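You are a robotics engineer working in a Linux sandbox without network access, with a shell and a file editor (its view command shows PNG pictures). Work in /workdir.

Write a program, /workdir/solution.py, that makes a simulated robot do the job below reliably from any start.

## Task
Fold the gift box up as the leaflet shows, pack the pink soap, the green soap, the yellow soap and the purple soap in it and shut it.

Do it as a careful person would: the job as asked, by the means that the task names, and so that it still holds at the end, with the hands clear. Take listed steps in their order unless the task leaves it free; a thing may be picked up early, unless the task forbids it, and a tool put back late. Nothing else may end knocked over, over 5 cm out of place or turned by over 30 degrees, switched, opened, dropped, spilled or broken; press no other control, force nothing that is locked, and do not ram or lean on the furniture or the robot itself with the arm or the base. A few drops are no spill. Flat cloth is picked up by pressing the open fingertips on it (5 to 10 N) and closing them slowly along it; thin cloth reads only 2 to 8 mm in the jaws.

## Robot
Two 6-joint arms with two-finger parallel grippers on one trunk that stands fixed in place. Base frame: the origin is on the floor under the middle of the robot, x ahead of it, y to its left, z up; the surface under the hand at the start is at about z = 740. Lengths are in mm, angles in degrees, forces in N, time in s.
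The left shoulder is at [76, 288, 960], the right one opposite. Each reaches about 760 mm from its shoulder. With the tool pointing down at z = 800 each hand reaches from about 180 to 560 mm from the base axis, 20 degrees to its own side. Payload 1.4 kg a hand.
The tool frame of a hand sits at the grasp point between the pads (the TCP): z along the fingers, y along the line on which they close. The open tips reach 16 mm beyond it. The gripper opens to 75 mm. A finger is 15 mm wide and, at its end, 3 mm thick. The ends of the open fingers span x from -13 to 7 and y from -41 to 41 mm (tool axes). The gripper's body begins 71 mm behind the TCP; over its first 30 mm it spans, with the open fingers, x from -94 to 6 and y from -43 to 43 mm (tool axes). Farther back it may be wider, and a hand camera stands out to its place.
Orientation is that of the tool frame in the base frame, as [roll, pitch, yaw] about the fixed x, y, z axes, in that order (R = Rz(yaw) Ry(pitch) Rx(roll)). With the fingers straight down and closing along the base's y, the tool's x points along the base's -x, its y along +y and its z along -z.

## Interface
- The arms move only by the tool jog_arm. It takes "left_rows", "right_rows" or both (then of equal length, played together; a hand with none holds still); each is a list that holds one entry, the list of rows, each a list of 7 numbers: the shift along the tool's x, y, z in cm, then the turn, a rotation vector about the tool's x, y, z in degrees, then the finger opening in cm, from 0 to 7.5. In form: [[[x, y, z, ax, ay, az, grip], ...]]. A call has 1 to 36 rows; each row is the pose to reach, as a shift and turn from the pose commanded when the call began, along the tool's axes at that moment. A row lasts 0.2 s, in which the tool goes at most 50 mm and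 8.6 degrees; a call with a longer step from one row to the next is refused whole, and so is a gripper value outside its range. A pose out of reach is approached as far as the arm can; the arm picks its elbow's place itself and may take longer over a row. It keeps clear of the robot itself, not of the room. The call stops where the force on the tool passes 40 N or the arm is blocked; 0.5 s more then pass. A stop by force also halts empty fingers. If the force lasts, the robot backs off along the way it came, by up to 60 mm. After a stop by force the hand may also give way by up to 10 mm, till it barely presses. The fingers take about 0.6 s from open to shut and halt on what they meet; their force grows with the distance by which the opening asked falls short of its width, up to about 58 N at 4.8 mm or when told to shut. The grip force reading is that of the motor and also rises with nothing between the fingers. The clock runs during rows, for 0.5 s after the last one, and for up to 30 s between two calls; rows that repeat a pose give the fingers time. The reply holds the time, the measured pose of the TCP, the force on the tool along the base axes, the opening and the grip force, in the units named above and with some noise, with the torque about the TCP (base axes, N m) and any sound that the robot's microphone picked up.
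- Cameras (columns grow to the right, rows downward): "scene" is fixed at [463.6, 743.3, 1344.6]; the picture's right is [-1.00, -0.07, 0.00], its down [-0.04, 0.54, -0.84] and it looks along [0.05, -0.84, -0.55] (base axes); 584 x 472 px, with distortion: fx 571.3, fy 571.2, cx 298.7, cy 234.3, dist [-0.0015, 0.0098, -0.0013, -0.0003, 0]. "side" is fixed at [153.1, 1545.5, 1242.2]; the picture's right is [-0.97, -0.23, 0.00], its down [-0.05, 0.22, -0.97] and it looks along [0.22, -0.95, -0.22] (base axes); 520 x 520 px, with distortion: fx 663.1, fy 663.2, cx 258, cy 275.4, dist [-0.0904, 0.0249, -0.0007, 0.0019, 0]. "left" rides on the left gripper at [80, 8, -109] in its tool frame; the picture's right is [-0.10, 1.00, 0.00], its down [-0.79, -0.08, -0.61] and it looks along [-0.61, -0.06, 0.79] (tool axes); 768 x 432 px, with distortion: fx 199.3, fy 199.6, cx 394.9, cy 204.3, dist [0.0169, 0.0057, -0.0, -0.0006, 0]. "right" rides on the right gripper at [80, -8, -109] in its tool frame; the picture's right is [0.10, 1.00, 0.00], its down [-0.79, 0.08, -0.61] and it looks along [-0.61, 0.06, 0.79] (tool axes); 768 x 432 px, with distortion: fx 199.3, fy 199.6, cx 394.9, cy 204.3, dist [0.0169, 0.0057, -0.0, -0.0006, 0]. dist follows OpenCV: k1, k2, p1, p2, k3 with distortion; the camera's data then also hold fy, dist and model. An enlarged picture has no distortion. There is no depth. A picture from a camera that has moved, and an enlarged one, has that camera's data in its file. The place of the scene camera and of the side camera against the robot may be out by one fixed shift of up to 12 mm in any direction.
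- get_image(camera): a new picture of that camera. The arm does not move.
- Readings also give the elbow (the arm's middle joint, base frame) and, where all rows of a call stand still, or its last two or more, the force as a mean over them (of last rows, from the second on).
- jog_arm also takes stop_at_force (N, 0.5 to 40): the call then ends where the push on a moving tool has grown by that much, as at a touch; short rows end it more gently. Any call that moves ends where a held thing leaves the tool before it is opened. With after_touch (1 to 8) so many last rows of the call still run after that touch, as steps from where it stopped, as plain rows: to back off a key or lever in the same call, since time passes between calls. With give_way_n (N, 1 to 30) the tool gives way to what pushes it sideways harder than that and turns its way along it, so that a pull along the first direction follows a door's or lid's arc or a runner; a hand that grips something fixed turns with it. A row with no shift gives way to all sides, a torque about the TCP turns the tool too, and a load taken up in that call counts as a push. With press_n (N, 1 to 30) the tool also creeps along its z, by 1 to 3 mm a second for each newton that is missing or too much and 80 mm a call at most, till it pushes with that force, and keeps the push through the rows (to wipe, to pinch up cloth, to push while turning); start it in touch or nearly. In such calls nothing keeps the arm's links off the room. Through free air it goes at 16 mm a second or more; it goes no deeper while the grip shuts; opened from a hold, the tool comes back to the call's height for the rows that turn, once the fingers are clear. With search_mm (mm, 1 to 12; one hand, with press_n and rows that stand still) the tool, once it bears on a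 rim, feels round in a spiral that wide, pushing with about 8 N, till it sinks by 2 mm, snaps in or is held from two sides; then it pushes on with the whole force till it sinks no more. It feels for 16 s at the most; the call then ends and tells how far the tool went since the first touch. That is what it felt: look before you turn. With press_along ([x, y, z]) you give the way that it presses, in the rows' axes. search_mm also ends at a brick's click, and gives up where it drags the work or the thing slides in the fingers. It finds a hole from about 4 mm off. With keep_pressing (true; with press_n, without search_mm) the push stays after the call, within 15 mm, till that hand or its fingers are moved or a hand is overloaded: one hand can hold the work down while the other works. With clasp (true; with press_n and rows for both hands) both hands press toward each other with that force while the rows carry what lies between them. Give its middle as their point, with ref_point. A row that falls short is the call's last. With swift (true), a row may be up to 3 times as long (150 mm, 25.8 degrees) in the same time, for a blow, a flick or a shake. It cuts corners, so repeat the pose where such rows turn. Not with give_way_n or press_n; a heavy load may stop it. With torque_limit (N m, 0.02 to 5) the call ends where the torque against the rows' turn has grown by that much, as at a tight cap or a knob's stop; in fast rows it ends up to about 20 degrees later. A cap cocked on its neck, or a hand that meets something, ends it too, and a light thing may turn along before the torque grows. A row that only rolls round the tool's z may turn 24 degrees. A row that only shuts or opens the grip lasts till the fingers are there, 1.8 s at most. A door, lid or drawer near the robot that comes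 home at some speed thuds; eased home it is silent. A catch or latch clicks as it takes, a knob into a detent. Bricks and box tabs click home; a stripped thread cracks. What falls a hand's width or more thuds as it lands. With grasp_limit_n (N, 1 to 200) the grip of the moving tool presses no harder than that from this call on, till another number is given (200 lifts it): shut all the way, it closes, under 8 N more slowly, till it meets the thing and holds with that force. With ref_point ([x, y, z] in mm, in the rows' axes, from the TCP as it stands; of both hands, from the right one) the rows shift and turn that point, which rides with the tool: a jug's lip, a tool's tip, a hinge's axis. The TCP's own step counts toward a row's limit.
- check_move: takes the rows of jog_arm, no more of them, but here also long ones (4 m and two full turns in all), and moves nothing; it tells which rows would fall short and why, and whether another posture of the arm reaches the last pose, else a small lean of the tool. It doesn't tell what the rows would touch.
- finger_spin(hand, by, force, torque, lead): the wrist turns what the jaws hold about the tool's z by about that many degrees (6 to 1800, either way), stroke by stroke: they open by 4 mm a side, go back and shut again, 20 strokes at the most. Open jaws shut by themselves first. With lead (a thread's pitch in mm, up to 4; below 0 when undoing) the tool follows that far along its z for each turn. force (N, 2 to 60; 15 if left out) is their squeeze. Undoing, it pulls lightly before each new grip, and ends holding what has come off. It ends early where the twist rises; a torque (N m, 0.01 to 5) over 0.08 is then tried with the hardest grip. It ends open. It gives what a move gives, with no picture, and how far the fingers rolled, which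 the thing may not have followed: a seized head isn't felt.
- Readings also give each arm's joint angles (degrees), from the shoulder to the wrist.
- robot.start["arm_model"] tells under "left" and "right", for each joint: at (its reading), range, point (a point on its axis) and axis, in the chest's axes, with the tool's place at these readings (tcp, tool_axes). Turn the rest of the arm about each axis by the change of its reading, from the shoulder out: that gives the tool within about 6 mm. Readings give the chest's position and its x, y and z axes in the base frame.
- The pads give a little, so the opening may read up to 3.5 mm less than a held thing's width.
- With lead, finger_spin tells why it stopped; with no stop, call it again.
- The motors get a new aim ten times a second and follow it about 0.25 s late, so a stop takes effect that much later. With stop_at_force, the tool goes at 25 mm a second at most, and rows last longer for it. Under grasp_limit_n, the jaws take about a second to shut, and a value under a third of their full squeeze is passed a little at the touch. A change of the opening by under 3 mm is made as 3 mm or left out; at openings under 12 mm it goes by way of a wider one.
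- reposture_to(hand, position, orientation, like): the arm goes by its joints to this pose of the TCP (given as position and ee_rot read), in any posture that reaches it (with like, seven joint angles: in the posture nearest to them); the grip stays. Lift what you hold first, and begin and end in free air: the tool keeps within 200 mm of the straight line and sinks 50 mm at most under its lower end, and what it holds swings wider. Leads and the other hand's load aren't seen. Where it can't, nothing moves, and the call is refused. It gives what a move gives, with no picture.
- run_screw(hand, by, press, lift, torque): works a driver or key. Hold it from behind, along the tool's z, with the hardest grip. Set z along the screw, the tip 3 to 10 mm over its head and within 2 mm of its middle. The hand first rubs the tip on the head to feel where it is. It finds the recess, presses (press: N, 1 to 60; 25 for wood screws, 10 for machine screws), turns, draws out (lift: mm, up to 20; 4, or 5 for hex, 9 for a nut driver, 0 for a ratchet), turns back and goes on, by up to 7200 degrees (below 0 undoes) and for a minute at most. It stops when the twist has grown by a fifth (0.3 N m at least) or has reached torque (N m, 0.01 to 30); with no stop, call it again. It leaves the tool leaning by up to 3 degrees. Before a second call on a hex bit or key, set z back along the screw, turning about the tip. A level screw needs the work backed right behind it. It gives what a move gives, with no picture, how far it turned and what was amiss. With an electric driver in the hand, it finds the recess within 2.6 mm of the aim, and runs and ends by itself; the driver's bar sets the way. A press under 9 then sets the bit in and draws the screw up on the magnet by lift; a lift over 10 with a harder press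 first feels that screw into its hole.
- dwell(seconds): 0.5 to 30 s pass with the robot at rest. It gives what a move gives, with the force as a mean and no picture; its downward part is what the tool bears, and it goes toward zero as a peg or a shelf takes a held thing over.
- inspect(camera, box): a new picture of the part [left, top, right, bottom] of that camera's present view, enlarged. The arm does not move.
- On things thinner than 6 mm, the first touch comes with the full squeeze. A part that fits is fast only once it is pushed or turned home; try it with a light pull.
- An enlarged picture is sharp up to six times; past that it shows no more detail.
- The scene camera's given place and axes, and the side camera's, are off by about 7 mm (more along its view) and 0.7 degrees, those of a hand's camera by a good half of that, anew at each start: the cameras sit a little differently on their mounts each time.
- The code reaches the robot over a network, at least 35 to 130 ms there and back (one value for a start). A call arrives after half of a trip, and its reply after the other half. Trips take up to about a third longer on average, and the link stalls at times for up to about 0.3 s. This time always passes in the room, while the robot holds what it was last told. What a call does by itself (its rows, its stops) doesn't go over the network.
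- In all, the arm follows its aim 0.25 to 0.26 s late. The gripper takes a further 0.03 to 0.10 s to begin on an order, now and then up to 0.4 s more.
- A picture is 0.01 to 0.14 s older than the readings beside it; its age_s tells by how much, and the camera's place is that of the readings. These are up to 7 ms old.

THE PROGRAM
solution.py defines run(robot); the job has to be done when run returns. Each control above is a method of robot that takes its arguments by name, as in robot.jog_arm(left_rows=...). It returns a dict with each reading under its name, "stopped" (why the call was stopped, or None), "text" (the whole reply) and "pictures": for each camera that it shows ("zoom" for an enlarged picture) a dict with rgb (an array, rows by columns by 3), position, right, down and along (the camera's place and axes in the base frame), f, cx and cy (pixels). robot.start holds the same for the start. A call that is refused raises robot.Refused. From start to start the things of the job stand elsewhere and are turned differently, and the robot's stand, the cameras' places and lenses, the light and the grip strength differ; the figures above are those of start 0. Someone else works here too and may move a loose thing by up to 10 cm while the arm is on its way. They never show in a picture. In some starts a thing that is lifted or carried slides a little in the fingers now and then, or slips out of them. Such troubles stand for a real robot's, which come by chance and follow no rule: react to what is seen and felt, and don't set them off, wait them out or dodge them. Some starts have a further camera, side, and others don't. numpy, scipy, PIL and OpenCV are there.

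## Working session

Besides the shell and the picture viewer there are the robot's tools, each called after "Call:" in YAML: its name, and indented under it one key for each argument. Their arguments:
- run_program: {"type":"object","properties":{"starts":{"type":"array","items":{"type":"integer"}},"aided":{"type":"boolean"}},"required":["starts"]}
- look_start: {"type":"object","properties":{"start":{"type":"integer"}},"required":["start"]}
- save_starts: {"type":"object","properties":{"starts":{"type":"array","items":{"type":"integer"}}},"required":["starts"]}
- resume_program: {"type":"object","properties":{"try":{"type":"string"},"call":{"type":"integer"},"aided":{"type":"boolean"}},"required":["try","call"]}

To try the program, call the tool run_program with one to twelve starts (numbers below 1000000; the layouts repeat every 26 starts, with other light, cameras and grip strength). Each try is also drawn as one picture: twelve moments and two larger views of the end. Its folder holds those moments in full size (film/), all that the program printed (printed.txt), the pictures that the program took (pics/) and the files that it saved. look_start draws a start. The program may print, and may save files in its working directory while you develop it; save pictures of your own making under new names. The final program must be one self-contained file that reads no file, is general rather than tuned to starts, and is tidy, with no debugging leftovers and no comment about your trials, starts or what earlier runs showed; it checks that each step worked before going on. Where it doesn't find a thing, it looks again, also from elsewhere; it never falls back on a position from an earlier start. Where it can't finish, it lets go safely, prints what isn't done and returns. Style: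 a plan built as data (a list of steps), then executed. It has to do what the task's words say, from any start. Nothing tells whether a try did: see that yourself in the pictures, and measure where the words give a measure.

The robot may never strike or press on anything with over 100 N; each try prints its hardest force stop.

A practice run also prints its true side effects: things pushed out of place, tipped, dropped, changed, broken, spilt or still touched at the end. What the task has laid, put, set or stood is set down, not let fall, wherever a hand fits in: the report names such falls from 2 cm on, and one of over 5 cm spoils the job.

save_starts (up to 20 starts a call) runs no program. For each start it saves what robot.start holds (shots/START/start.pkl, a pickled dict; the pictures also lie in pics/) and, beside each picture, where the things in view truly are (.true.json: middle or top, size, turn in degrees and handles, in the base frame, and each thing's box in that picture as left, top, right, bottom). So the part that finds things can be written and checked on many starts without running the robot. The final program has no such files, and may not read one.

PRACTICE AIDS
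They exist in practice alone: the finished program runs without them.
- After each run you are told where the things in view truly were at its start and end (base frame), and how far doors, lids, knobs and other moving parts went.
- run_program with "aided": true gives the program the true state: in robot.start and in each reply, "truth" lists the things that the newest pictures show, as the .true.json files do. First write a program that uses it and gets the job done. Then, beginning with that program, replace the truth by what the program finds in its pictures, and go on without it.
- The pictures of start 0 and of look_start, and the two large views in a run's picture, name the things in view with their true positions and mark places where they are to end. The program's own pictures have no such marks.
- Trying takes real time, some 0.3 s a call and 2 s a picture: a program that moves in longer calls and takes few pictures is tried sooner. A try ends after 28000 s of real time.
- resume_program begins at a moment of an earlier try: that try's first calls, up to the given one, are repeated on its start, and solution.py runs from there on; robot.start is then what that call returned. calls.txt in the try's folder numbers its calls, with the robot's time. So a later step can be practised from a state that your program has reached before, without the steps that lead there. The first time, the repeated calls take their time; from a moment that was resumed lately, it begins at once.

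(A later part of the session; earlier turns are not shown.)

View /workdir/tmp/a.png

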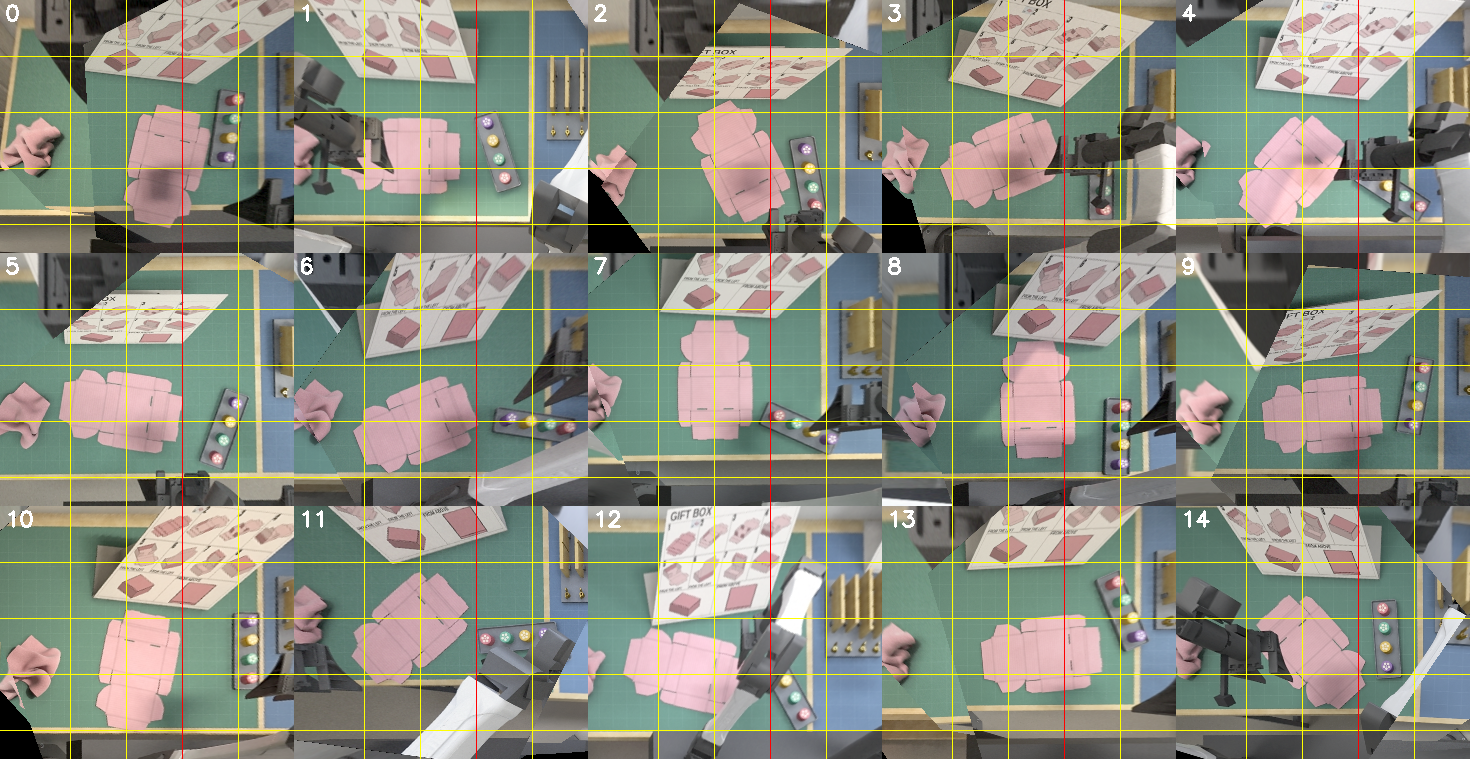

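View /workdir/tmp/b.png

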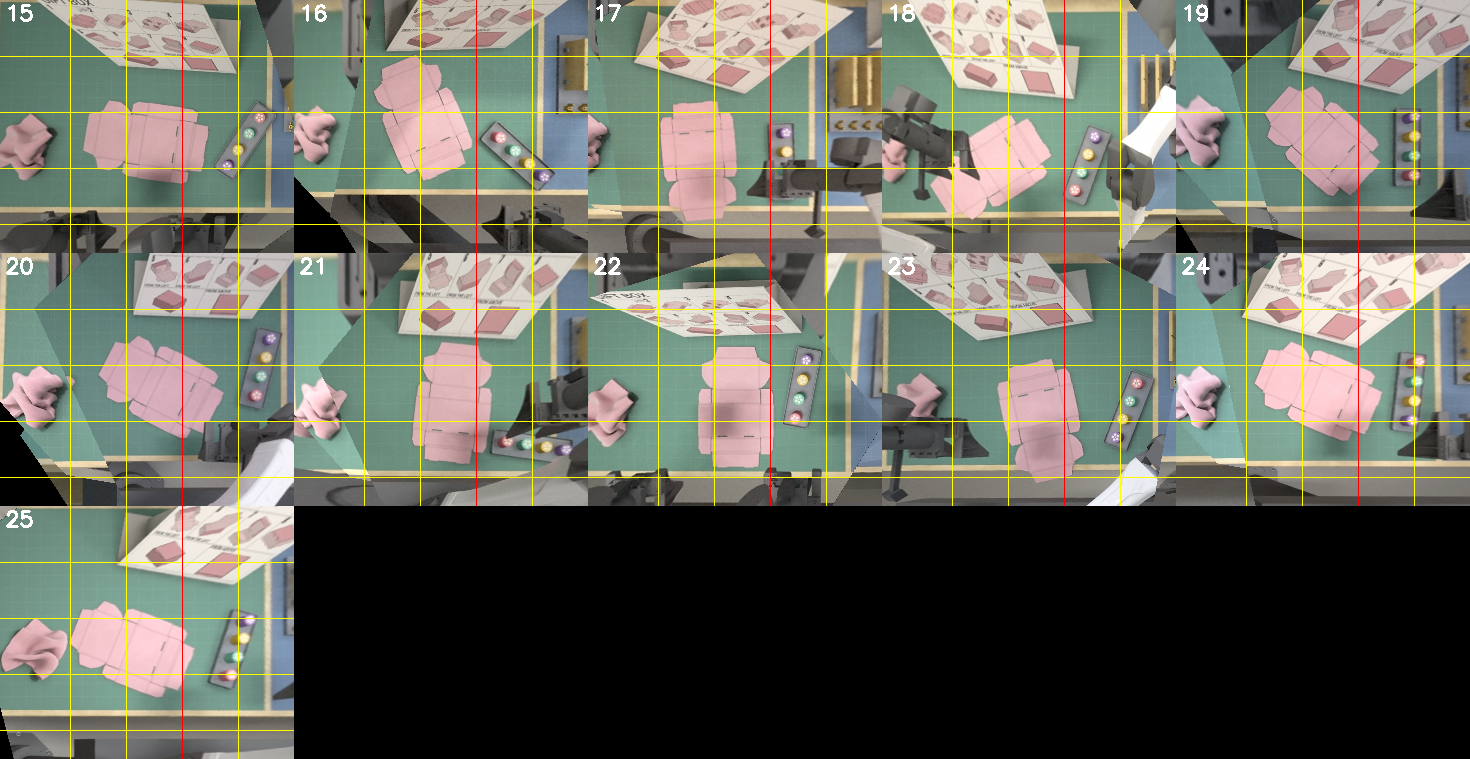

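```bash
cd /workdir; cat mk.sh; wc -l dev/*.py; cat dev/lib0.py dev/kin.py dev/box.py
```

```text
#!/bin/bash
# mk.sh eN [run mark]
cat dev/lib0.py dev/kin.py dev/box.py dev/mo.py dev/prim.py > solution.py
python3 - "$2" "$3" <<'PY'
import pickle,sys,glob
out='RES=None\n'
if sys.argv[1]:
    d=glob.glob('runs/'+sys.argv[1]+'*')[0];m=pickle.load(open(f'{d}/mark_{sys.argv[2]}.pkl','rb'))
    out='RES=pickle.loads(%r)\n'%pickle.dumps(m)
    L=[l.split() for l in open(d+'/calls.txt')]
    print(d,[l for l in L if abs(float(l[1])-m['clock'])<.25])
open('solution.py','a').write(out)
PY
cat dev/$1.py >> solution.py
  103 dev/box.py
   24 dev/e1.py
   28 dev/e2.py
   21 dev/e3.py
   34 dev/e4.py
   18 dev/e5.py
   12 dev/e6.py
   12 dev/e7.py
   14 dev/e8.py
   34 dev/flatfit.py
   33 dev/kin.py
   74 dev/lib0.py
   91 dev/mo.py
   71 dev/ops.py
   67 dev/prim.py
   44 dev/tru.py
  680 total
import numpy as np, pickle, time
from scipy.spatial.transform import Rotation as Rot
np.set_printoptions(suppress=True,precision=1,linewidth=200)
def unit(v):
    v=np.asarray(v,float); return v/np.linalg.norm(v)
def rv(v): return Rot.from_rotvec(np.asarray(v,float),degrees=True).as_matrix()
def logr(R): return Rot.from_matrix(R).as_rotvec(degrees=True)
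def rpy(a): return Rot.from_euler('xyz',a,degrees=True).as_matrix()
def frame(z,x):
    z=unit(z);x=np.asarray(x,float);x=unit(x-z*(x@z));return np.stack([x,np.cross(z,x),z],1)
def proj(p,P):
    d=np.asarray(P,float)-p['position']
    z=d@p['along']
    return np.stack([p['cx']+p['f']*(d@p['right'])/z,p['cy']+p['f']*(d@p['down'])/z],-1)
class Rb:
    def __init__(s,robot):
        s.r=robot;s.hist=[];s.last=robot.start
        s.cmd={h:s.pose(h) for h in('left','right')}
        s.grip={h:s.last[h+'_finger_gap'] for h in('left','right')}
        s.grip={h:min(75,g) for h,g in s.grip.items()}
    def pose(s,h): return np.array(s.last[h+'_position'],float),rpy(s.last[h+'_ee_rot'])
    def rows(s,h,way,n_min=1,step=40,turn=7):
        p0,R0=s.cmd[h];p,R=p0,R0;out=[]
        for (q,Q,g) in way:
            w=logr(R.T@Q)
            n=max(n_min,int(np.ceil(max(np.linalg.norm(q-p)/step,np.linalg.norm(w)/turn))))
            for k in range(1,n+1):
                out.append((p+(q-p)*k/n,R@rv(w*k/n),g))
            p,R=q,Q
        return out
    def play(s,paths,**kw):
        n=max(len(v) for v in paths.values())
        paths={h:v+[v[-1]]*(n-len(v)) for h,v in paths.items()}
        for i in range(0,n,36):
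            args={}
            for h,v in paths.items():
                p0,R0=s.cmd[h]
                args[h+'_rows']=[[[*map(float,R0.T@(p-p0)/10),*map(float,logr(R0.T@R)),g/10] for p,R,g in v[i:i+36]]]
            s.last=s.r.jog_arm(**args,**kw)
            for ln in s.last['text'].split('\n'):
                if not ln.startswith(('clock','left_','right_','chest','left joints','right joints')): print('TEXT',ln)
            for h,v in paths.items():
                p,R,g=v[i:i+36][-1];s.cmd[h]=(p,R);s.grip[h]=g
            s.hist.append(({h:(s.cmd[h][0].copy(),s.cmd[h][1].copy()) for h in s.cmd},{k:v for k,v in s.last.items() if k!='pictures'}));pickle.dump(s.hist,open('hist.pkl','wb'))
            if s.last['stopped'] or 'out of reach' in s.last['text']:
                print('STOP',s.last['stopped'])
                for h in paths: s.cmd[h]=s.pose(h)
                break
        return s.last
    def go(s,h,p=None,R=None,g=None,step=40,turn=7,n=1,**kw):
        p=s.cmd[h][0] if p is None else np.array(p,float)
        R=s.cmd[h][1] if R is None else R
        g=s.grip[h] if g is None else g
        return s.play({h:s.rows(h,[(p,R,g)],n,step,turn)},**kw)
    def show(s,h,tag=''):
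        p,R=s.pose(h);c,C=s.cmd[h]
        print(tag,h[0],'cmd',c,'err',p-c,logr(R@C.T),'F',np.array(s.last[h+'_ft_force']),'gap',s.last[h+'_finger_gap'])
    def zoom(s,P,r,cam='scene'):
        p=s.r.start['pictures'].get(cam) if not hasattr(s,'cam_'+cam) else getattr(s,'cam_'+cam)
        if p is None:
            p=s.r.get_image(camera=cam)['pictures'][cam];setattr(s,'cam_'+cam,p)
        u=proj(p,P);k=p['f']*r/np.linalg.norm(np.array(P)-p['position'])
        H,W=p['rgb'].shape[:2]
        box=[int(max(0,u[0]-k*1.2)),int(max(0,u[1]-k)),int(min(W-1,u[0]+k*1.2)),int(min(H-1,u[1]+k))]
        out=s.r.inspect(camera=cam,box=box);s.truth=out.get('truth')
        return out['pictures']['zoom']
def angles(truth):
    return {t['name'][9:]:t['now'] for t in truth if 'now' in t and abs(t['now'])>0.5}
def boxpose(truth):
    for t in truth:
        if t['name']=='gift box': return t['centre'],t['yaw'],t['tilt']
_logf=open('log.txt','w')
def print(*a):
    _logf.write(' '.join(str(x) for x in a)+'\n');_logf.flush()
SIDE={'left':-1,'right':1}
LIMITS=np.array([[-148,173],[-88,118],[2,175],[-88,88],[2,178],[-118,118]],float)
WRIST=np.array([-44.2,0,-166.1])
def chain(h,q):
    """Joint points, joint axes and the tool pose for six joint angles."""
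    s=SIDE[h];base=np.array([60.,-300*s,960])
    yaw=np.radians(s*q[0]);er=np.array([np.cos(yaw),np.sin(yaw),0]);ez=np.array([0,0,1.]);en=np.cross(ez,er)
    d=lambda a:np.sin(np.radians(a))*er+np.cos(np.radians(a))*ez
    p2=base+20*er;p3=p2+264*d(q[1]);p4=p3+252.3*d(q[1]+q[2]-13.76)
    ph=q[1]+q[2]+q[3];w=p4+74.2*d(ph);a5=d(ph-90)
    z=rv(-s*(q[4]-90)*a5)@d(ph);x=rv(s*q[5]*z)@(-a5)
    R=np.stack([x,np.cross(z,x),z],1)
    return np.array([base,p2,p3,p4,w,w]),np.array([s*ez,en,en,en,-s*a5,s*z]),w-R@WRIST,R
def ik(h,p,R):
    """Elbow-up joint angles for a TCP pose, or None out of reach."""
    s=SIDE[h];w=p+R@WRIST-np.array([60.,-300*s,960])
    yaw=np.arctan2(w[1],w[0]);er=np.array([np.cos(yaw),np.sin(yaw),0]);ez=np.array([0,0,1.]);en=np.cross(ez,er)
    z=R[:,2];ph=np.arctan2(z@er,z[2])%(2*np.pi)
    beta=np.degrees(np.arcsin(np.clip(z@en,-1,1)))
    r=w@er-20-74.2*np.sin(ph);u=w[2]-74.2*np.cos(ph)
    c=(r*r+u*u-264**2-252.3**2)/(2*264*252.3)
    if abs(c)>1: return None
    e=np.arccos(c);q2=np.degrees(np.arctan2(r,u)-np.arctan2(252.3*np.sin(e),264+252.3*c));q3=np.degrees(e)+13.76
    x0=np.cos(ph)*er-np.sin(ph)*ez
    g=np.degrees(np.arctan2(np.cross(x0,R[:,0])@z,x0@R[:,0]))
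    return np.array([s*np.degrees(yaw),q2,q3,np.degrees(ph)-q2-q3,90-s*beta,s*g])
def margin(h,p,R):
    q=ik(h,p,R)
    if q is None: return -99.
    return min((q-LIMITS[:,0]).min(),(LIMITS[:,1]-q).min(),q[2]-25)
def jac(h,q,at=None):
    P,A,p,R=chain(h,q);at=p if at is None else at
    return np.vstack([np.cross(A,at-P).T/1000,A.T])
import cv2
from scipy.ndimage import map_coordinates
CARD=2.8
def _both(half): return half+[(-x,y) for x,y in half[::-1]]
def _flip(pts): return [(-x,y) for x,y in pts[::-1]]
_SIDE=[(86.5,-59),(134.7,-59),(134.7,59),(86.5,59)]
_FEAR=[(89.9,-59),(89.9,-118.7),(122.9,-118.7),(132.8,-98.7),(132.8,-59)]
_BEAR=[(132.8,59),(132.8,94.1),(122.9,113.8),(89.9,113.8),(89.9,59)]
_WING=[(82,116.4),(89.5,117.8),(97.9,123),(106.2,131.8),(114.2,144.1),(122.2,160.4),(122.2,201),(82,216.8)]
# name: (parent, a point of the crease, axis of the fold, outline in the flat blank)
PANELS={
 'base':(None,(0,0),(1,0),_both([(86.5,-61.6),(86.5,61.6)])),
 'front':('base',(0,-61.6),(-1,0),_both([(88.1,-110.3),(88.1,-66),(86.6,-61.6)])),
 'top':('front',(0,-109.7),(-1,0),_both([(83.7,-116.5),(84,-110.3)])),
 'inner':('top',(0,-116.5),(-1,0),_both([(31,-163.5),(32.8,-166.5),(63.6,-166.5),(65.3,-163.5),(81,-163.5),(83.7,-116.5)])),
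 'back':('base',(0,61.6),(1,0),_both([(86.6,61.6),(86.6,110.6)])),
 'lid':('back',(0,109.6),(1,0),_both([(83,110.6),(83,223.6)])),
 'flap':('lid',(0,222.6),(1,0),_both([(77.3,223.6),(65.7,262.9)])),
 'side+':('base',(86.5,0),(0,-1),_SIDE),'side-':('base',(-86.5,0),(0,1),_flip(_SIDE)),
 'fear+':('side+',(0,-58.3),(-1,0),_FEAR),'fear-':('side-',(0,-58.3),(-1,0),_flip(_FEAR)),
 'bear+':('side+',(0,58.1),(1,0),_BEAR),'bear-':('side-',(0,58.1),(1,0),_flip(_BEAR)),
 'wing+':('lid',(81.9,0),(0,-1),_WING),'wing-':('lid',(-81.9,0),(0,1),_flip(_WING))}
SLOTS=[[(29.3,-57.6),(29.3,-53.1),(66,-53.1),(66,-57.6)]];SLOTS.append(_flip(SLOTS[0]))
NAMES=list(PANELS)
def rot(v):
    return cv2.Rodrigues(np.radians(np.asarray(v,float)))[0]
def fold(angles):
    """Pose (R, t) of each panel in the box frame; a flat point has z = 0 in the card's middle."""
    out={}
    for n,(parent,at,axis,_) in PANELS.items():
        if parent is None: out[n]=(np.eye(3),np.array([0,0,CARD/2]));continue
        R=rot(np.array([*axis,0.])*angles.get(n,0.));c=np.array([*at,0.]);Rp,tp=out[parent]
        out[n]=(Rp@R,tp+Rp@(c-R@c))
    return out
def inside(poly,P):
    poly=np.asarray(poly,float);a=poly;b=np.roll(poly,-1,0)
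    x,y=P[...,0,None],P[...,1,None]
    with np.errstate(divide='ignore',invalid='ignore'):
        hit=((a[:,1]>y)!=(b[:,1]>y))&(x<a[:,0]+(y-a[:,1])*(b[:,0]-a[:,0])/(b[:,1]-a[:,1]))
    return hit.sum(-1)%2==1
def _samples(step=4.):
    rows=[]
    for k,n in enumerate(NAMES):
        for poly in [PANELS[n][3]]+(SLOTS if n=='base' else []):
            for a,b in zip(np.array(poly,float),np.roll(np.array(poly,float),-1,0)):
                L=np.linalg.norm(b-a);d=(b-a)/L;out=np.array([d[1],-d[0]])
                if L<4: continue
                m=max(1,int((L-3)/step))
                for s in (np.arange(m)+.5)/m:
                    p=a+d*(1.5+s*(L-3))
                    other=[j for j,o in enumerate(NAMES) if o!=n and inside(PANELS[o][3],p+out*.4)]
                    rows.append((k,*p,*out,other[0] if other else -1))
    return np.array(rows)
EDGES=_samples()
def project(pic,C):
    """Pixels of points given in the camera's own axes."""
    z=np.maximum(C[...,2],1e-3);x=C[...,0]/z;y=C[...,1]/z
    if 'dist' in pic:
        k1,k2,p1,p2,k3=pic['dist'];r=np.minimum(x*x+y*y,8);g=1+r*(k1+r*(k2+r*k3))
        x,y=x*g+2*p1*x*y+p2*(r+2*x*x),y*g+p1*(r+2*y*y)+2*p2*x*y
    return np.stack([pic['cx']+pic['f']*x,pic['cy']+pic.get('fy',pic['f'])*y],-1)
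def cam_pose(pic):
    u,_,v=np.linalg.svd(np.stack([pic['right'],pic['down'],pic['along']],1))
    return np.array(pic['position'],float),u@v
def hand_parts(gap):
    """Convex pieces of a hand in its tool frame."""
    parts=[]
    for s in(-1,1):
        prof=[(16,-6,2.5),(-14,-31,8),(-42,-56,17),(-62,-92,25),(-73,-94,25)]
        for a,b in zip(prof,prof[1:]):
            parts.append(np.array([(x,s*(gap/2+y),z) for z,x0,t in(a,b) for x in(x0,6.5) for y in(0,t)]))
    w=max(50,gap/2+25)
    parts.append(np.array([(x,y,z) for x in(-94,8) for y in(-w,w) for z in(-71,-95)]))
    parts.append(np.array([(-44+36*np.cos(a),36*np.sin(a),z) for a in np.arange(8)*np.pi/4 for z in(-95,-270)]))
    return parts
def hand_mask(pic,hands,grow):
    """Pixels covered by hands, given as (TCP, axes, gap) in the camera's own axes."""
    m=np.zeros(pic['rgb'].shape[:2],np.uint8)
    for p,R,gap in hands:
        for part in hand_parts(gap):
            C=part@R.T+p
            if (C[:,2]>8).sum()<3: continue
            C[:,2]=np.maximum(C[:,2],8)
            cv2.fillConvexPoly(m,cv2.convexHull(np.clip(project(pic,C),-3000,3000).astype(np.int32)),1)
    return cv2.dilate(m,np.ones((2*grow+1,)*2,np.uint8))>0
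def edge_points(poses,eye,sel=slice(None),sides=None):
    E=EDGES[sel];k=E[:,0].astype(int)
    R=np.array([poses[n][0] for n in NAMES])[k];t=np.array([poses[n][1] for n in NAMES])[k]
    mid=R[:,:,0]*E[:,1,None]+R[:,:,1]*E[:,2,None]+t
    if sides is None: sides=np.sign(((eye-mid)*R[:,:,2]).sum(1))
    out=R[:,:,0]*E[:,3,None]+R[:,:,1]*E[:,4,None]
    return mid+R[:,:,2]*(sides*CARD/2)[:,None],out,R[:,:,2],sides
def hidden(poses,eye,P,skip=None,clear=2.):
    h=np.zeros(len(P),bool);D=P-eye;L=np.linalg.norm(D,axis=1)
    for k,n in enumerate(NAMES):
        R,t=poses[n];e=R.T@(eye-t);d=D@R
        with np.errstate(divide='ignore',invalid='ignore'):
            s=(np.sign(e[2])*CARD/2-e[2])/d[:,2]
        c=(s>0)&(s*L<L-clear)
        if skip is not None: c&=skip!=k
        i=np.flatnonzero(c)
        if len(i): h[i]|=inside(PANELS[n][3],e[:2]+d[i,:2]*s[i,None])
    return h
```

```bash
cd /workdir; cat dev/mo.py dev/prim.py dev/e8.py; cat dev/flatfit.py; cat lastz.sh; cat tmp/pre.py
```

```text
OFF={'left':np.array([-0.25,1.14,-1.4,3.04,1.57,2.09]),'right':np.array([-0.18,0.18,-0.5,2.33,1.21,0.01])}
FLEX=np.array([0,0,-.1,.7,.6,0]);GIVE=np.array([.05,.05,.05,.7,.6,.5])
STIFF=np.radians([60,55,75,20,11,20])
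BAND=np.array([.15,.45,.5,.35,.2,.2])
ZFIX={'left':0.,'right':3.}
UP=np.array([0,0,1.]);TIP=np.array([0,0,16.]);ZERO=np.zeros(3)
TN={'front wall':'front','wall top':'top','inner wall':'inner','back wall':'back','lid':'lid','lid flap':'flap','right side':'side+','left side':'side-','right front ear':'fear+','left front ear':'fear-','right back ear':'bear+','left back ear':'bear-','right lid wing':'wing+','left lid wing':'wing-'}
def grav(h,q):
    P,A,p,R=chain(h,q)
    ms=[(1,(P[1]+P[2])/2,1.2),(2,(P[2]+P[3])/2,0.95),(3,P[3]*.3+P[4]*.7,0.45),(5,p+R@[-44,0,-110],0.9)]
    return np.array([sum(m*9.81*(np.cross(c-P[j],[0,0,-1])@A[j])/1000 for k,c,m in ms if k>=j) for j in range(6)])
def cs(a): return np.cos(np.radians(a)),np.sin(np.radians(a))
class Wp:
    """tool point `at` (tool axes) at place p, axes R, gap g, pushing with force F and torque T"""
    def __init__(s,p,R,g,at=TIP,F=ZERO,T=ZERO): s.p=np.array(p,float);s.R=R;s.g=g;s.at=np.array(at,float);s.F=np.array(F,float);s.T=np.array(T,float)
    @property
    def tcp(s): return s.p-s.R@s.at
    def but(s,**k): return Wp(**{**s.__dict__,**k})
    def moved(s,c,B,flip=1):
        f=np.array([flip,flip,1.]);return Wp(c+B@s.p,B@s.R*f,s.g,s.at*f,B@s.F,B@s.T)
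    def toward(s,o,t):
        m=lambda a,b:a+(b-a)*t
        return Wp(m(s.p,o.p),s.R@rv(logr(s.R.T@o.R)*t),m(s.g,o.g) if o.g else 0,m(s.at,o.at),m(s.F,o.F),m(s.T,o.T))
def axes(z,y):
    z=unit(z);y=np.asarray(y,float);y=unit(y-z*(y@z));return np.stack([np.cross(y,z),y,z],1)
HULL=np.array([(x,y,z) for x,w,z in((105,25,-85),(105,25,-135),(-94,55,-71),(8,55,-71),(-90,40,-200),(0,40,-200)) for y in(-w,w)])
def fit(h,w):
    return min(margin(h,w.tcp,w.R),((HULL@w.R.T+w.tcp)[:,0].min()-170)/2)
class Dev(Rb):
    def __init__(s,robot):
        Rb.__init__(s,robot);s.A={n:0. for n in NAMES};s.flip={'left':1,'right':1}
        s.aim={h:Wp(*s.true(h),s.grip[h],ZERO) for h in s.cmd};s.way={h:np.zeros(6) for h in s.cmd}
        if RES: s.__dict__.update({k:v for k,v in RES.items() if k!='aim'});s.aim={h:Wp(**d) for h,d in RES['aim'].items()}
        s.look()
    def mark(s,name):
        print('== MARK',name,s.last['clock']);pickle.dump(dict(cmd=s.cmd,A=s.A,grip=s.grip,clock=s.last['clock'],flip=s.flip,way=s.way,aim={h:w.__dict__ for h,w in s.aim.items()}),open(f'mark_{name}.pkl','wb'))
    def load(s,h,w):
        q=ik(h,w.tcp,w.R);return jac(h,q,w.p).T@np.r_[w.F,w.T]
    def true(s,h):
        q=ik(h,*s.pose(h));tau=s.load(h,s.aim[h]) if hasattr(s,'aim') else 0
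        p,R=chain(h,q+OFF[h]+FLEX*grav(h,q)-GIVE*tau)[2:];return p+R[:,2]*ZFIX[h],R
    def joints(s,h,w):
        q=ik(h,w.tcp-w.R[:,2]*ZFIX[h],w.R)
        if q is None or margin(h,w.tcp,w.R)<-3: print('UNREACHABLE',h,w.tcp,q);raise SystemExit
        return q-OFF[h]-FLEX*grav(h,q),s.load(h,w)
    def plan(s,h,way,step,turn):
        out=[];a=s.aim[h];q0,_=s.joints(h,a)
        for w in way:
            n=max(1,int(np.ceil(max(np.linalg.norm(w.p-a.tcp-a.R@w.at)/step,np.linalg.norm(logr(a.R.T@w.R))/turn,np.linalg.norm(w.F-a.F)/7,abs(w.g-a.g)/step/1.2*(w.g>0)))))
            for k in range(1,n+1):
                v=a.toward(w,k/n);q,tau=s.joints(h,v);d=q-q0;q0=q
                s.way[h]=np.where(abs(d)>.03,np.sign(d),s.way[h])
                out.append((*chain(h,q+tau*(1/STIFF+GIVE)+BAND*.8*s.way[h])[2:],v.g))
            a=w
        s.aim[h]=a;return s.rows(h,out,step=45,turn=8)
    def send(s,ways,step=12,turn=5,**kw):
        s.play({h:s.plan(h,w,step,turn) for h,w in ways.items()},**kw);s.upd(False)
        if 'out of reach' in s.last['text']: raise SystemExit
        if s.last['stopped']:
            for h in ways: s.aim[h]=s.aim[h].but(F=ZERO,T=ZERO);s.aim[h]=Wp(*s.true(h),s.grip[h],ZERO)
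    def relax(s,h,at=None):
        p,R=s.true(h);a=s.aim[h];at=a.at if at is None else np.array(at,float);s.aim[h]=a.but(p=p+R@at,at=at,g=s.last[h+'_finger_gap']);return s.aim[h]
    def W(s,h,way,flip=None): return [w.moved(s.c,s.B,flip or s.flip[h]) for w in way]
    def run(s,h,way,**kw): s.send({h:s.W(h,way)},**kw)
    def pick(s,h,way):
        sc={f:min(fit(h,w) for w in s.W(h,way,f)) for f in(1,-1)};s.flip[h]=max(sc,key=sc.get)
        if max(sc.values())<10: print('   flips',{k:round(float(v)) for k,v in sc.items()})
    def travel(s,h,w,high=110,world=False):
        if not world: w=s.W(h,[w])[0]
        a=s.aim[h].but(F=ZERO,T=ZERO);z=max(a.p[2],w.p[2],740+high)
        a=a.but(p=np.r_[a.p[:2],z]);b=w.but(p=np.r_[w.p[:2],z])
        while ik(h,a.tcp,a.R) is None: a.p[2]-=5
        while ik(h,b.tcp,b.R) is None: b.p[2]-=5
        q0,q1=ik(h,a.tcp,a.R),ik(h,b.tcp,b.R)
        s.send({h:[a]+[Wp(*chain(h,q0+(q1-q0)*k/6)[2:],w.g,ZERO) for k in range(1,7)]+[w]},step=35,turn=7)
    def look(s,cam='scene'):
        s.r.get_image(camera=cam);s.last=s.r.dwell(seconds=.5);s.upd()
    def wait(s,t):
        s.last=s.r.dwell(seconds=t);s.upd(False)
    def snap(s,p=(0,0,20),r=150,cam='scene'):
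        s.zoom(s.c+s.B@np.array(p,float),r,cam)
    def upd(s,pose=True):
        for t in s.last['truth']:
            n=t['name'][9:]
            if n in TN: s.A[TN[n]]=t['now']
            if t['name']=='gift box':
                s.tc=np.array([*t['centre'][:2],740.]);s.tilt=t['tilt'];s.yaw=t['yaw']
                if pose: s.c=s.tc;s.B=rot([0,0,t['yaw']])
    def st(s,tag,h='left',only=None):
        p,R=s.true(h);w=s.aim[h];f=lambda v:'[%.0f %.0f %.0f]'%tuple(rot([0,0,-s.yaw])@v)
        print(tag,h[0],'at',f(p+R@w.at-s.tc),'lag',f(w.p-p-R@w.at),f(logr(w.R@R.T)),'F',f(-np.array(s.last[h+'_ft_force'])),'g',s.last[h+'_finger_gap'],'|',' '.join('%s=%.0f'%(n,a) for n,a in s.A.items() if (n in only if only else abs(a)>2.5)),'|','%.0f %.0f %.0f'%(*s.tc[:2],s.yaw),s.tilt or '')
def lean(pt,out,a,g,side=0,P=0,cmd=None,X=0):
    """hand closing along `out`, top leaning inward by a; pt is the inner (side=-1), outer (+1) or middle fingertip"""
    c,s=cs(a);out=np.asarray(out,float);return Wp(pt,axes(out*s-UP*c,out*c+UP*s),g if cmd is None else cmd,(0,side*g/2,16),-UP*P-out*X)
def pinch(b,h,panel,pt,out,L,P=22,end=24,fine=0,a0=None,only=None,over=139,k=1.,full=21):
    out=np.array(out,float);pt=np.array(pt,float);a0=b.A[panel] if a0 is None else a0;e=max(L*cs(a0)[0],0)+1.4*cs(a0)[1];z=L*cs(a0)[1];g=75;only=only or [panel]
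    a1=-4 if z<5 else 0;A=pt+out*(e+4-g)+UP*2.8
    b.pick(h,[lean(A,out,a,g,-1) for a in(a1,end)]);b.travel(h,lean(A+UP*(z+15),out,a1,g,-1));c,B=b.c,b.B
    def run(way,**k): b.send({h:[w.moved(c,B,b.flip[h]) for w in way]},**k)
    def note(t):
        if fine: b.st(t,h,only)
        if fine>1: b.snap(pt+out*e,45)
    run([lean(A+UP*6,out,a1,g,-1),lean(A,out,a1,g,-1),lean(A,out,a1,g,-1,P)],step=10)
    if a0<45:
        run([lean(A,out,a1,71,-1,P,60,5*k)]*3,grasp_limit_n=13*k);note(' squeeze');g=min(75,b.last[h+'_finger_gap']+1)
    else: g=71
    d=g-e;th0=np.degrees(np.arctan2(z,g))
    def gap(a):
        th=np.radians(th0+max(0,a-max(a1,-2)));D=d*np.cos(th)+np.sqrt(max(0,L*L-(d*np.sin(th))**2));return np.sqrt(D*D-z*z)
    g1=(d+.5)/(cs(end)[0]-cs(end)[1]*cs(over)[0]/cs(over)[1])
    if a0<45:
        for a,S in((9,12),(17,10),(end,9)):
            run([lean(A,out,a,gap(a),-1,P,gap(a)-13,7*k)],grasp_limit_n=S*k,turn=4);note(' lean %.0f %.0f'%(a,gap(a)))
    else:
        run([lean(A,out,6,d+8,-1,P,d+4,5*k)],grasp_limit_n=14*k,step=8);note(' upright')
    a=end
    if a0>full: run([lean(A,out,a,g1,-1,P,max(1,g1-8),7*k)],grasp_limit_n=14*k,step=6)
    b.wait(3);b.st('leaned',h,only)
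    f=b.flip[h];w=b.relax(h,(0,-f*b.last[h+'_finger_gap']/2,16));A=B.T@(w.p-c)
    run([lean(A,out,a,75,-1,P*.6)],grasp_limit_n=200,step=4);b.relax(h)
    A=B.T@(b.aim[h].p-c);A[2]=2.8;run([lean(A,out,a,75,-1),lean(A+UP*65,out,a/2,75,-1)],step=25);b.look();b.st('off',h,only)
def park(b,h):
    s=-SIDE[h];b.travel(h,Wp([330,s*430,950],axes(-UP,[0,1,0]),75),world=True)
def side_grip(b,sg,y,t,g,**k):
    n='side+' if sg>0 else 'side-';return held(b,n,(sg*112,y),(-sg*cs(t)[0],cs(t)[1]),g,**k,**{n:88})
def take_side(b,h,sg,y=0,goal=None,tilts=range(-30,31,10)):
    def sc(f,t):
        ws=[side_grip(b,sg,y,t,0,back=k) for k in(0,45)];ww=b.W(h,ws,f)+([w.moved(np.r_[goal[:2],740],rot([0,0,goal[2]]),f) for w in ws] if goal else [])
        return min(30,*[fit(h,w) for w in ww])-.3*abs(t)
    m,b.flip[h],t=max((sc(f,t),f,t) for f in(1,-1) for t in tilts);print('  take',m,t)
    b.travel(h,side_grip(b,sg,y,t,35,back=45));b.run(h,[side_grip(b,sg,y,t,35)]);b.run(h,[side_grip(b,sg,y,t,0)],grasp_limit_n=45);b.hold=(sg,y,t);b.st('took',h)
def let_go(b,h):
    w=b.relax(h);b.send({h:[w.but(F=ZERO,g=0)]});w=b.relax(h);b.send({h:[w.but(g=30)]},grasp_limit_n=200);b.send({h:[w.but(g=30,p=w.p-w.R[:,2]*50)]},step=25)
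def move_box(b,h,sg,goal,y=0):
    take_side(b,h,sg,y,goal);w=side_grip(b,*b.hold,0)
    b.send({h:[w.moved(np.r_[goal[:2],740],rot([0,0,goal[2]]),b.flip[h])]});let_go(b,h);b.st('moved',h)
def held(b,panel,uv,dz,g,back=0,shift=0,F=ZERO,**ang):
    R,t=fold({**b.A,**ang})[panel];z=R@unit([*dz,0]);return Wp(t+R@[*uv,shift]-z*back,axes(z,R[:,2]),g,TIP,F)
def best(b,h,gen,opts):
    sc=[(min(fit(h,w) for w in b.W(h,gen(o),f))-abs(o)*.3,f,o) for o in opts for f in(1,-1)];m,b.flip[h],o=max(sc);print('   best',max(sc));return o
def ear(b,h,n,P=6):
    sg=1 if n[-1]=='+' else -1;fb=-1 if n[0]=='f' else 1;sd='side'+n[-1];a0=b.A[n]
    def H(t,a,g,**k):
        w=held(b,n,(sg*110,fb*86),(-sg*cs(t)[0],fb*cs(t)[1]),g,**k,**{n:a,sd:84});return w.but(T=np.cross([sg*86.5,-fb*45,0]-w.p,w.F)/1000)
    opts=[]
    for f in(1,-1):
      for t in range(-30,31,10):
        for a1 in(a0,a0+12,a0+24):
            if fit(h,b.W(h,[H(t,a1,0,back=40)],f)[0])<6: continue
            a=a1
            while a<152 and fit(h,b.W(h,[H(t,a+4,0)],f)[0])>6: a+=4
            opts.append((min(a,152)-.2*abs(t)-.1*(a1-a0),f,t,a1,min(a,152)))
    _,b.flip[h],t,a1,end=max(opts);print('  ear',max(opts));sh=-(a1-a0)*.5
    b.travel(h,H(t,a1,45,back=40,shift=sh));b.run(h,[H(t,a1,45,shift=sh)]);b.run(h,[H(t,a1,0)]*4,grasp_limit_n=55);b.run(h,[H(t,a1,0,F=-UP*P),H(t,a1+20,0,F=-UP*P)]);b.st('grip',h,[n,sd]);y0=b.yaw
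    b.run(h,[H(t,a,0,F=-UP*P) for a in np.linspace(a1+20,end,16)],turn=7);b.wait(3);b.st('turned',h,[n,sd]);a=max(a1,.66*(end-15))
    b.run(h,[H(t,x,0,F=-UP*P) for x in np.linspace(end,a,6)]+[H(t,a,0)],turn=7)
    b.run(h,[H(t,a,30)],grasp_limit_n=200);b.run(h,[H(t,a,30,back=45)],step=25);b.look();b.st('off',h,[n,sd])
    if abs(b.yaw-y0)>15: raise SystemExit
def run(robot):
    b=Dev(robot);h='left';c0=b.c
    for goal,ns in(((385,160,-90),('bear-','bear+')),((450,160,-90),('fear-','fear+'))):
        if np.linalg.norm(b.c[:2]-goal[:2])>15: move_box(b,h,-1,goal);b.look()
        for n in ns:
            for k in range(2):
                if b.A[n]<78: ear(b,h,n);b.look()
    move_box(b,h,-1,(440,130,-90));b.look()
    b.mark('ears');b.snap()
    for k in range(4):
        a=b.A['top']+b.A['inner']
        if a>70: break
        pinch(b,h,'inner',(0,-115,0),(0,-1,0),48.5,P=25,a0=a,only=['front','top','inner'],k=1.4,over=150)
    b.mark('inner');b.snap()
def pinkness(rgb):
    f=cv2.GaussianBlur(rgb.astype(np.float32),(0,0),0.7)+6
    return np.log(f[...,0]/f[...,1])+0.5*np.minimum(0,np.log(f[...,2]/f[...,1]))
def flatfit(pic,eye,Rc,mask,ranges=(30,20,12,6,3,2)):
    """eye,Rc: camera in box frame"""
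    poses=fold({});pk=pinkness(pic['rgb']);red=cv2.GaussianBlur(pic['rgb'][...,0].astype(np.float32),(0,0),0.6)
    H,W=pk.shape;cut=np.flatnonzero(EDGES[:,5]<0)
    for rg in ranges:
      for it in range(2):
        P,O,N,_=edge_points(poses,eye,cut);T=np.cross(N,O)
        f=lambda P,e=eye,R=Rc:project(pic,(P-e)@R)
        u=f(P);tg=f(P+T*.5)-u;nr=np.stack([tg[:,1],-tg[:,0]],1);nr/=np.linalg.norm(nr,axis=1)[:,None]+1e-9
        nr*=np.sign(((f(P+O*.5)-u)*nr).sum(1))[:,None]
        ok=(((P-eye)@Rc)[:,2]>20)&(u[:,0]>3)&(u[:,0]<W-4)&(u[:,1]>3)&(u[:,1]<H-4)
        if rg>6:
            far=np.ones(len(P),bool)
            for d in(5,10):
                for n in NAMES: far&=~inside(PANELS[n][3],(P+O*d)[:,:2])
            ok&=far
        i=np.flatnonzero(ok);s=np.arange(-rg-1,rg+1.01,.5)
        S=u[i,None]+nr[i,None]*s[:,None];xy=[S[...,1],S[...,0]]
        v=map_coordinates(pk if rg>6 else red,xy,order=1,mode='nearest');m=map_coordinates(mask.astype(np.uint8),xy,order=0,mode='constant',cval=1)>0
        g=v[:,:-2]-v[:,2:]
        if rg<=6: g=g/v.max(1)[:,None]
        g[m[:,1:-1]]=0
        j=np.clip(g.argmax(1),1,g.shape[1]-2);a=np.arange(len(i));g0,g1,g2=g[a,j-1],g[a,j],g[a,j+1]
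        off=s[1:-1][j]+.25*np.clip((g0-g2)/(g0-2*g1+g2-1e-9),-2,2)
        good=(g1>0.06)&(g0>0)&(g2>0)&~m[:,len(s)//2];i=i[good];tgt=u[i]+nr[i]*off[good,None]
        for k in range(3):
            res=lambda x:((f(P[i],eye+x[:3],rot(x[3:])@Rc)-tgt)*nr[i]).sum(1)
            r=res(np.zeros(6));J=np.stack([(res(e*.01)-r)/.01 for e in np.eye(6)],1)
            w=1/(1+(r/(rg/5))**2)**2
            x=-np.linalg.solve(J.T@(J*w[:,None])+np.eye(6)*1e-3*rg,J.T@(w*r));eye=eye+x[:3];Rc=rot(x[3:])@Rc
    return eye,Rc,dict(n=len(i),rms=np.sqrt((w*r*r).sum()/w.sum()),u=u[i],tgt=tgt,w=w,idx=cut[i],r=r,nr=nr[i])
#!/bin/bash
# usage: lastz.sh pattern cols scale [run]
d=${4:-$(ls -d runs/* | tail -1)}
python3 tools_m.py tmp/a.png ${2:-3} ${3:-1} $(ls $d/pics/*.png | grep -v /000_ | grep -E "$1")
exec(open('/workdir/dev/lib0.py').read().split('_logf=')[0])
for f in('kin','box','flatfit'): exec(open(f'/workdir/dev/{f}.py').read())
import sys;sys.path.insert(0,'/workdir')
from tools_m import montage
from PIL import Image
```

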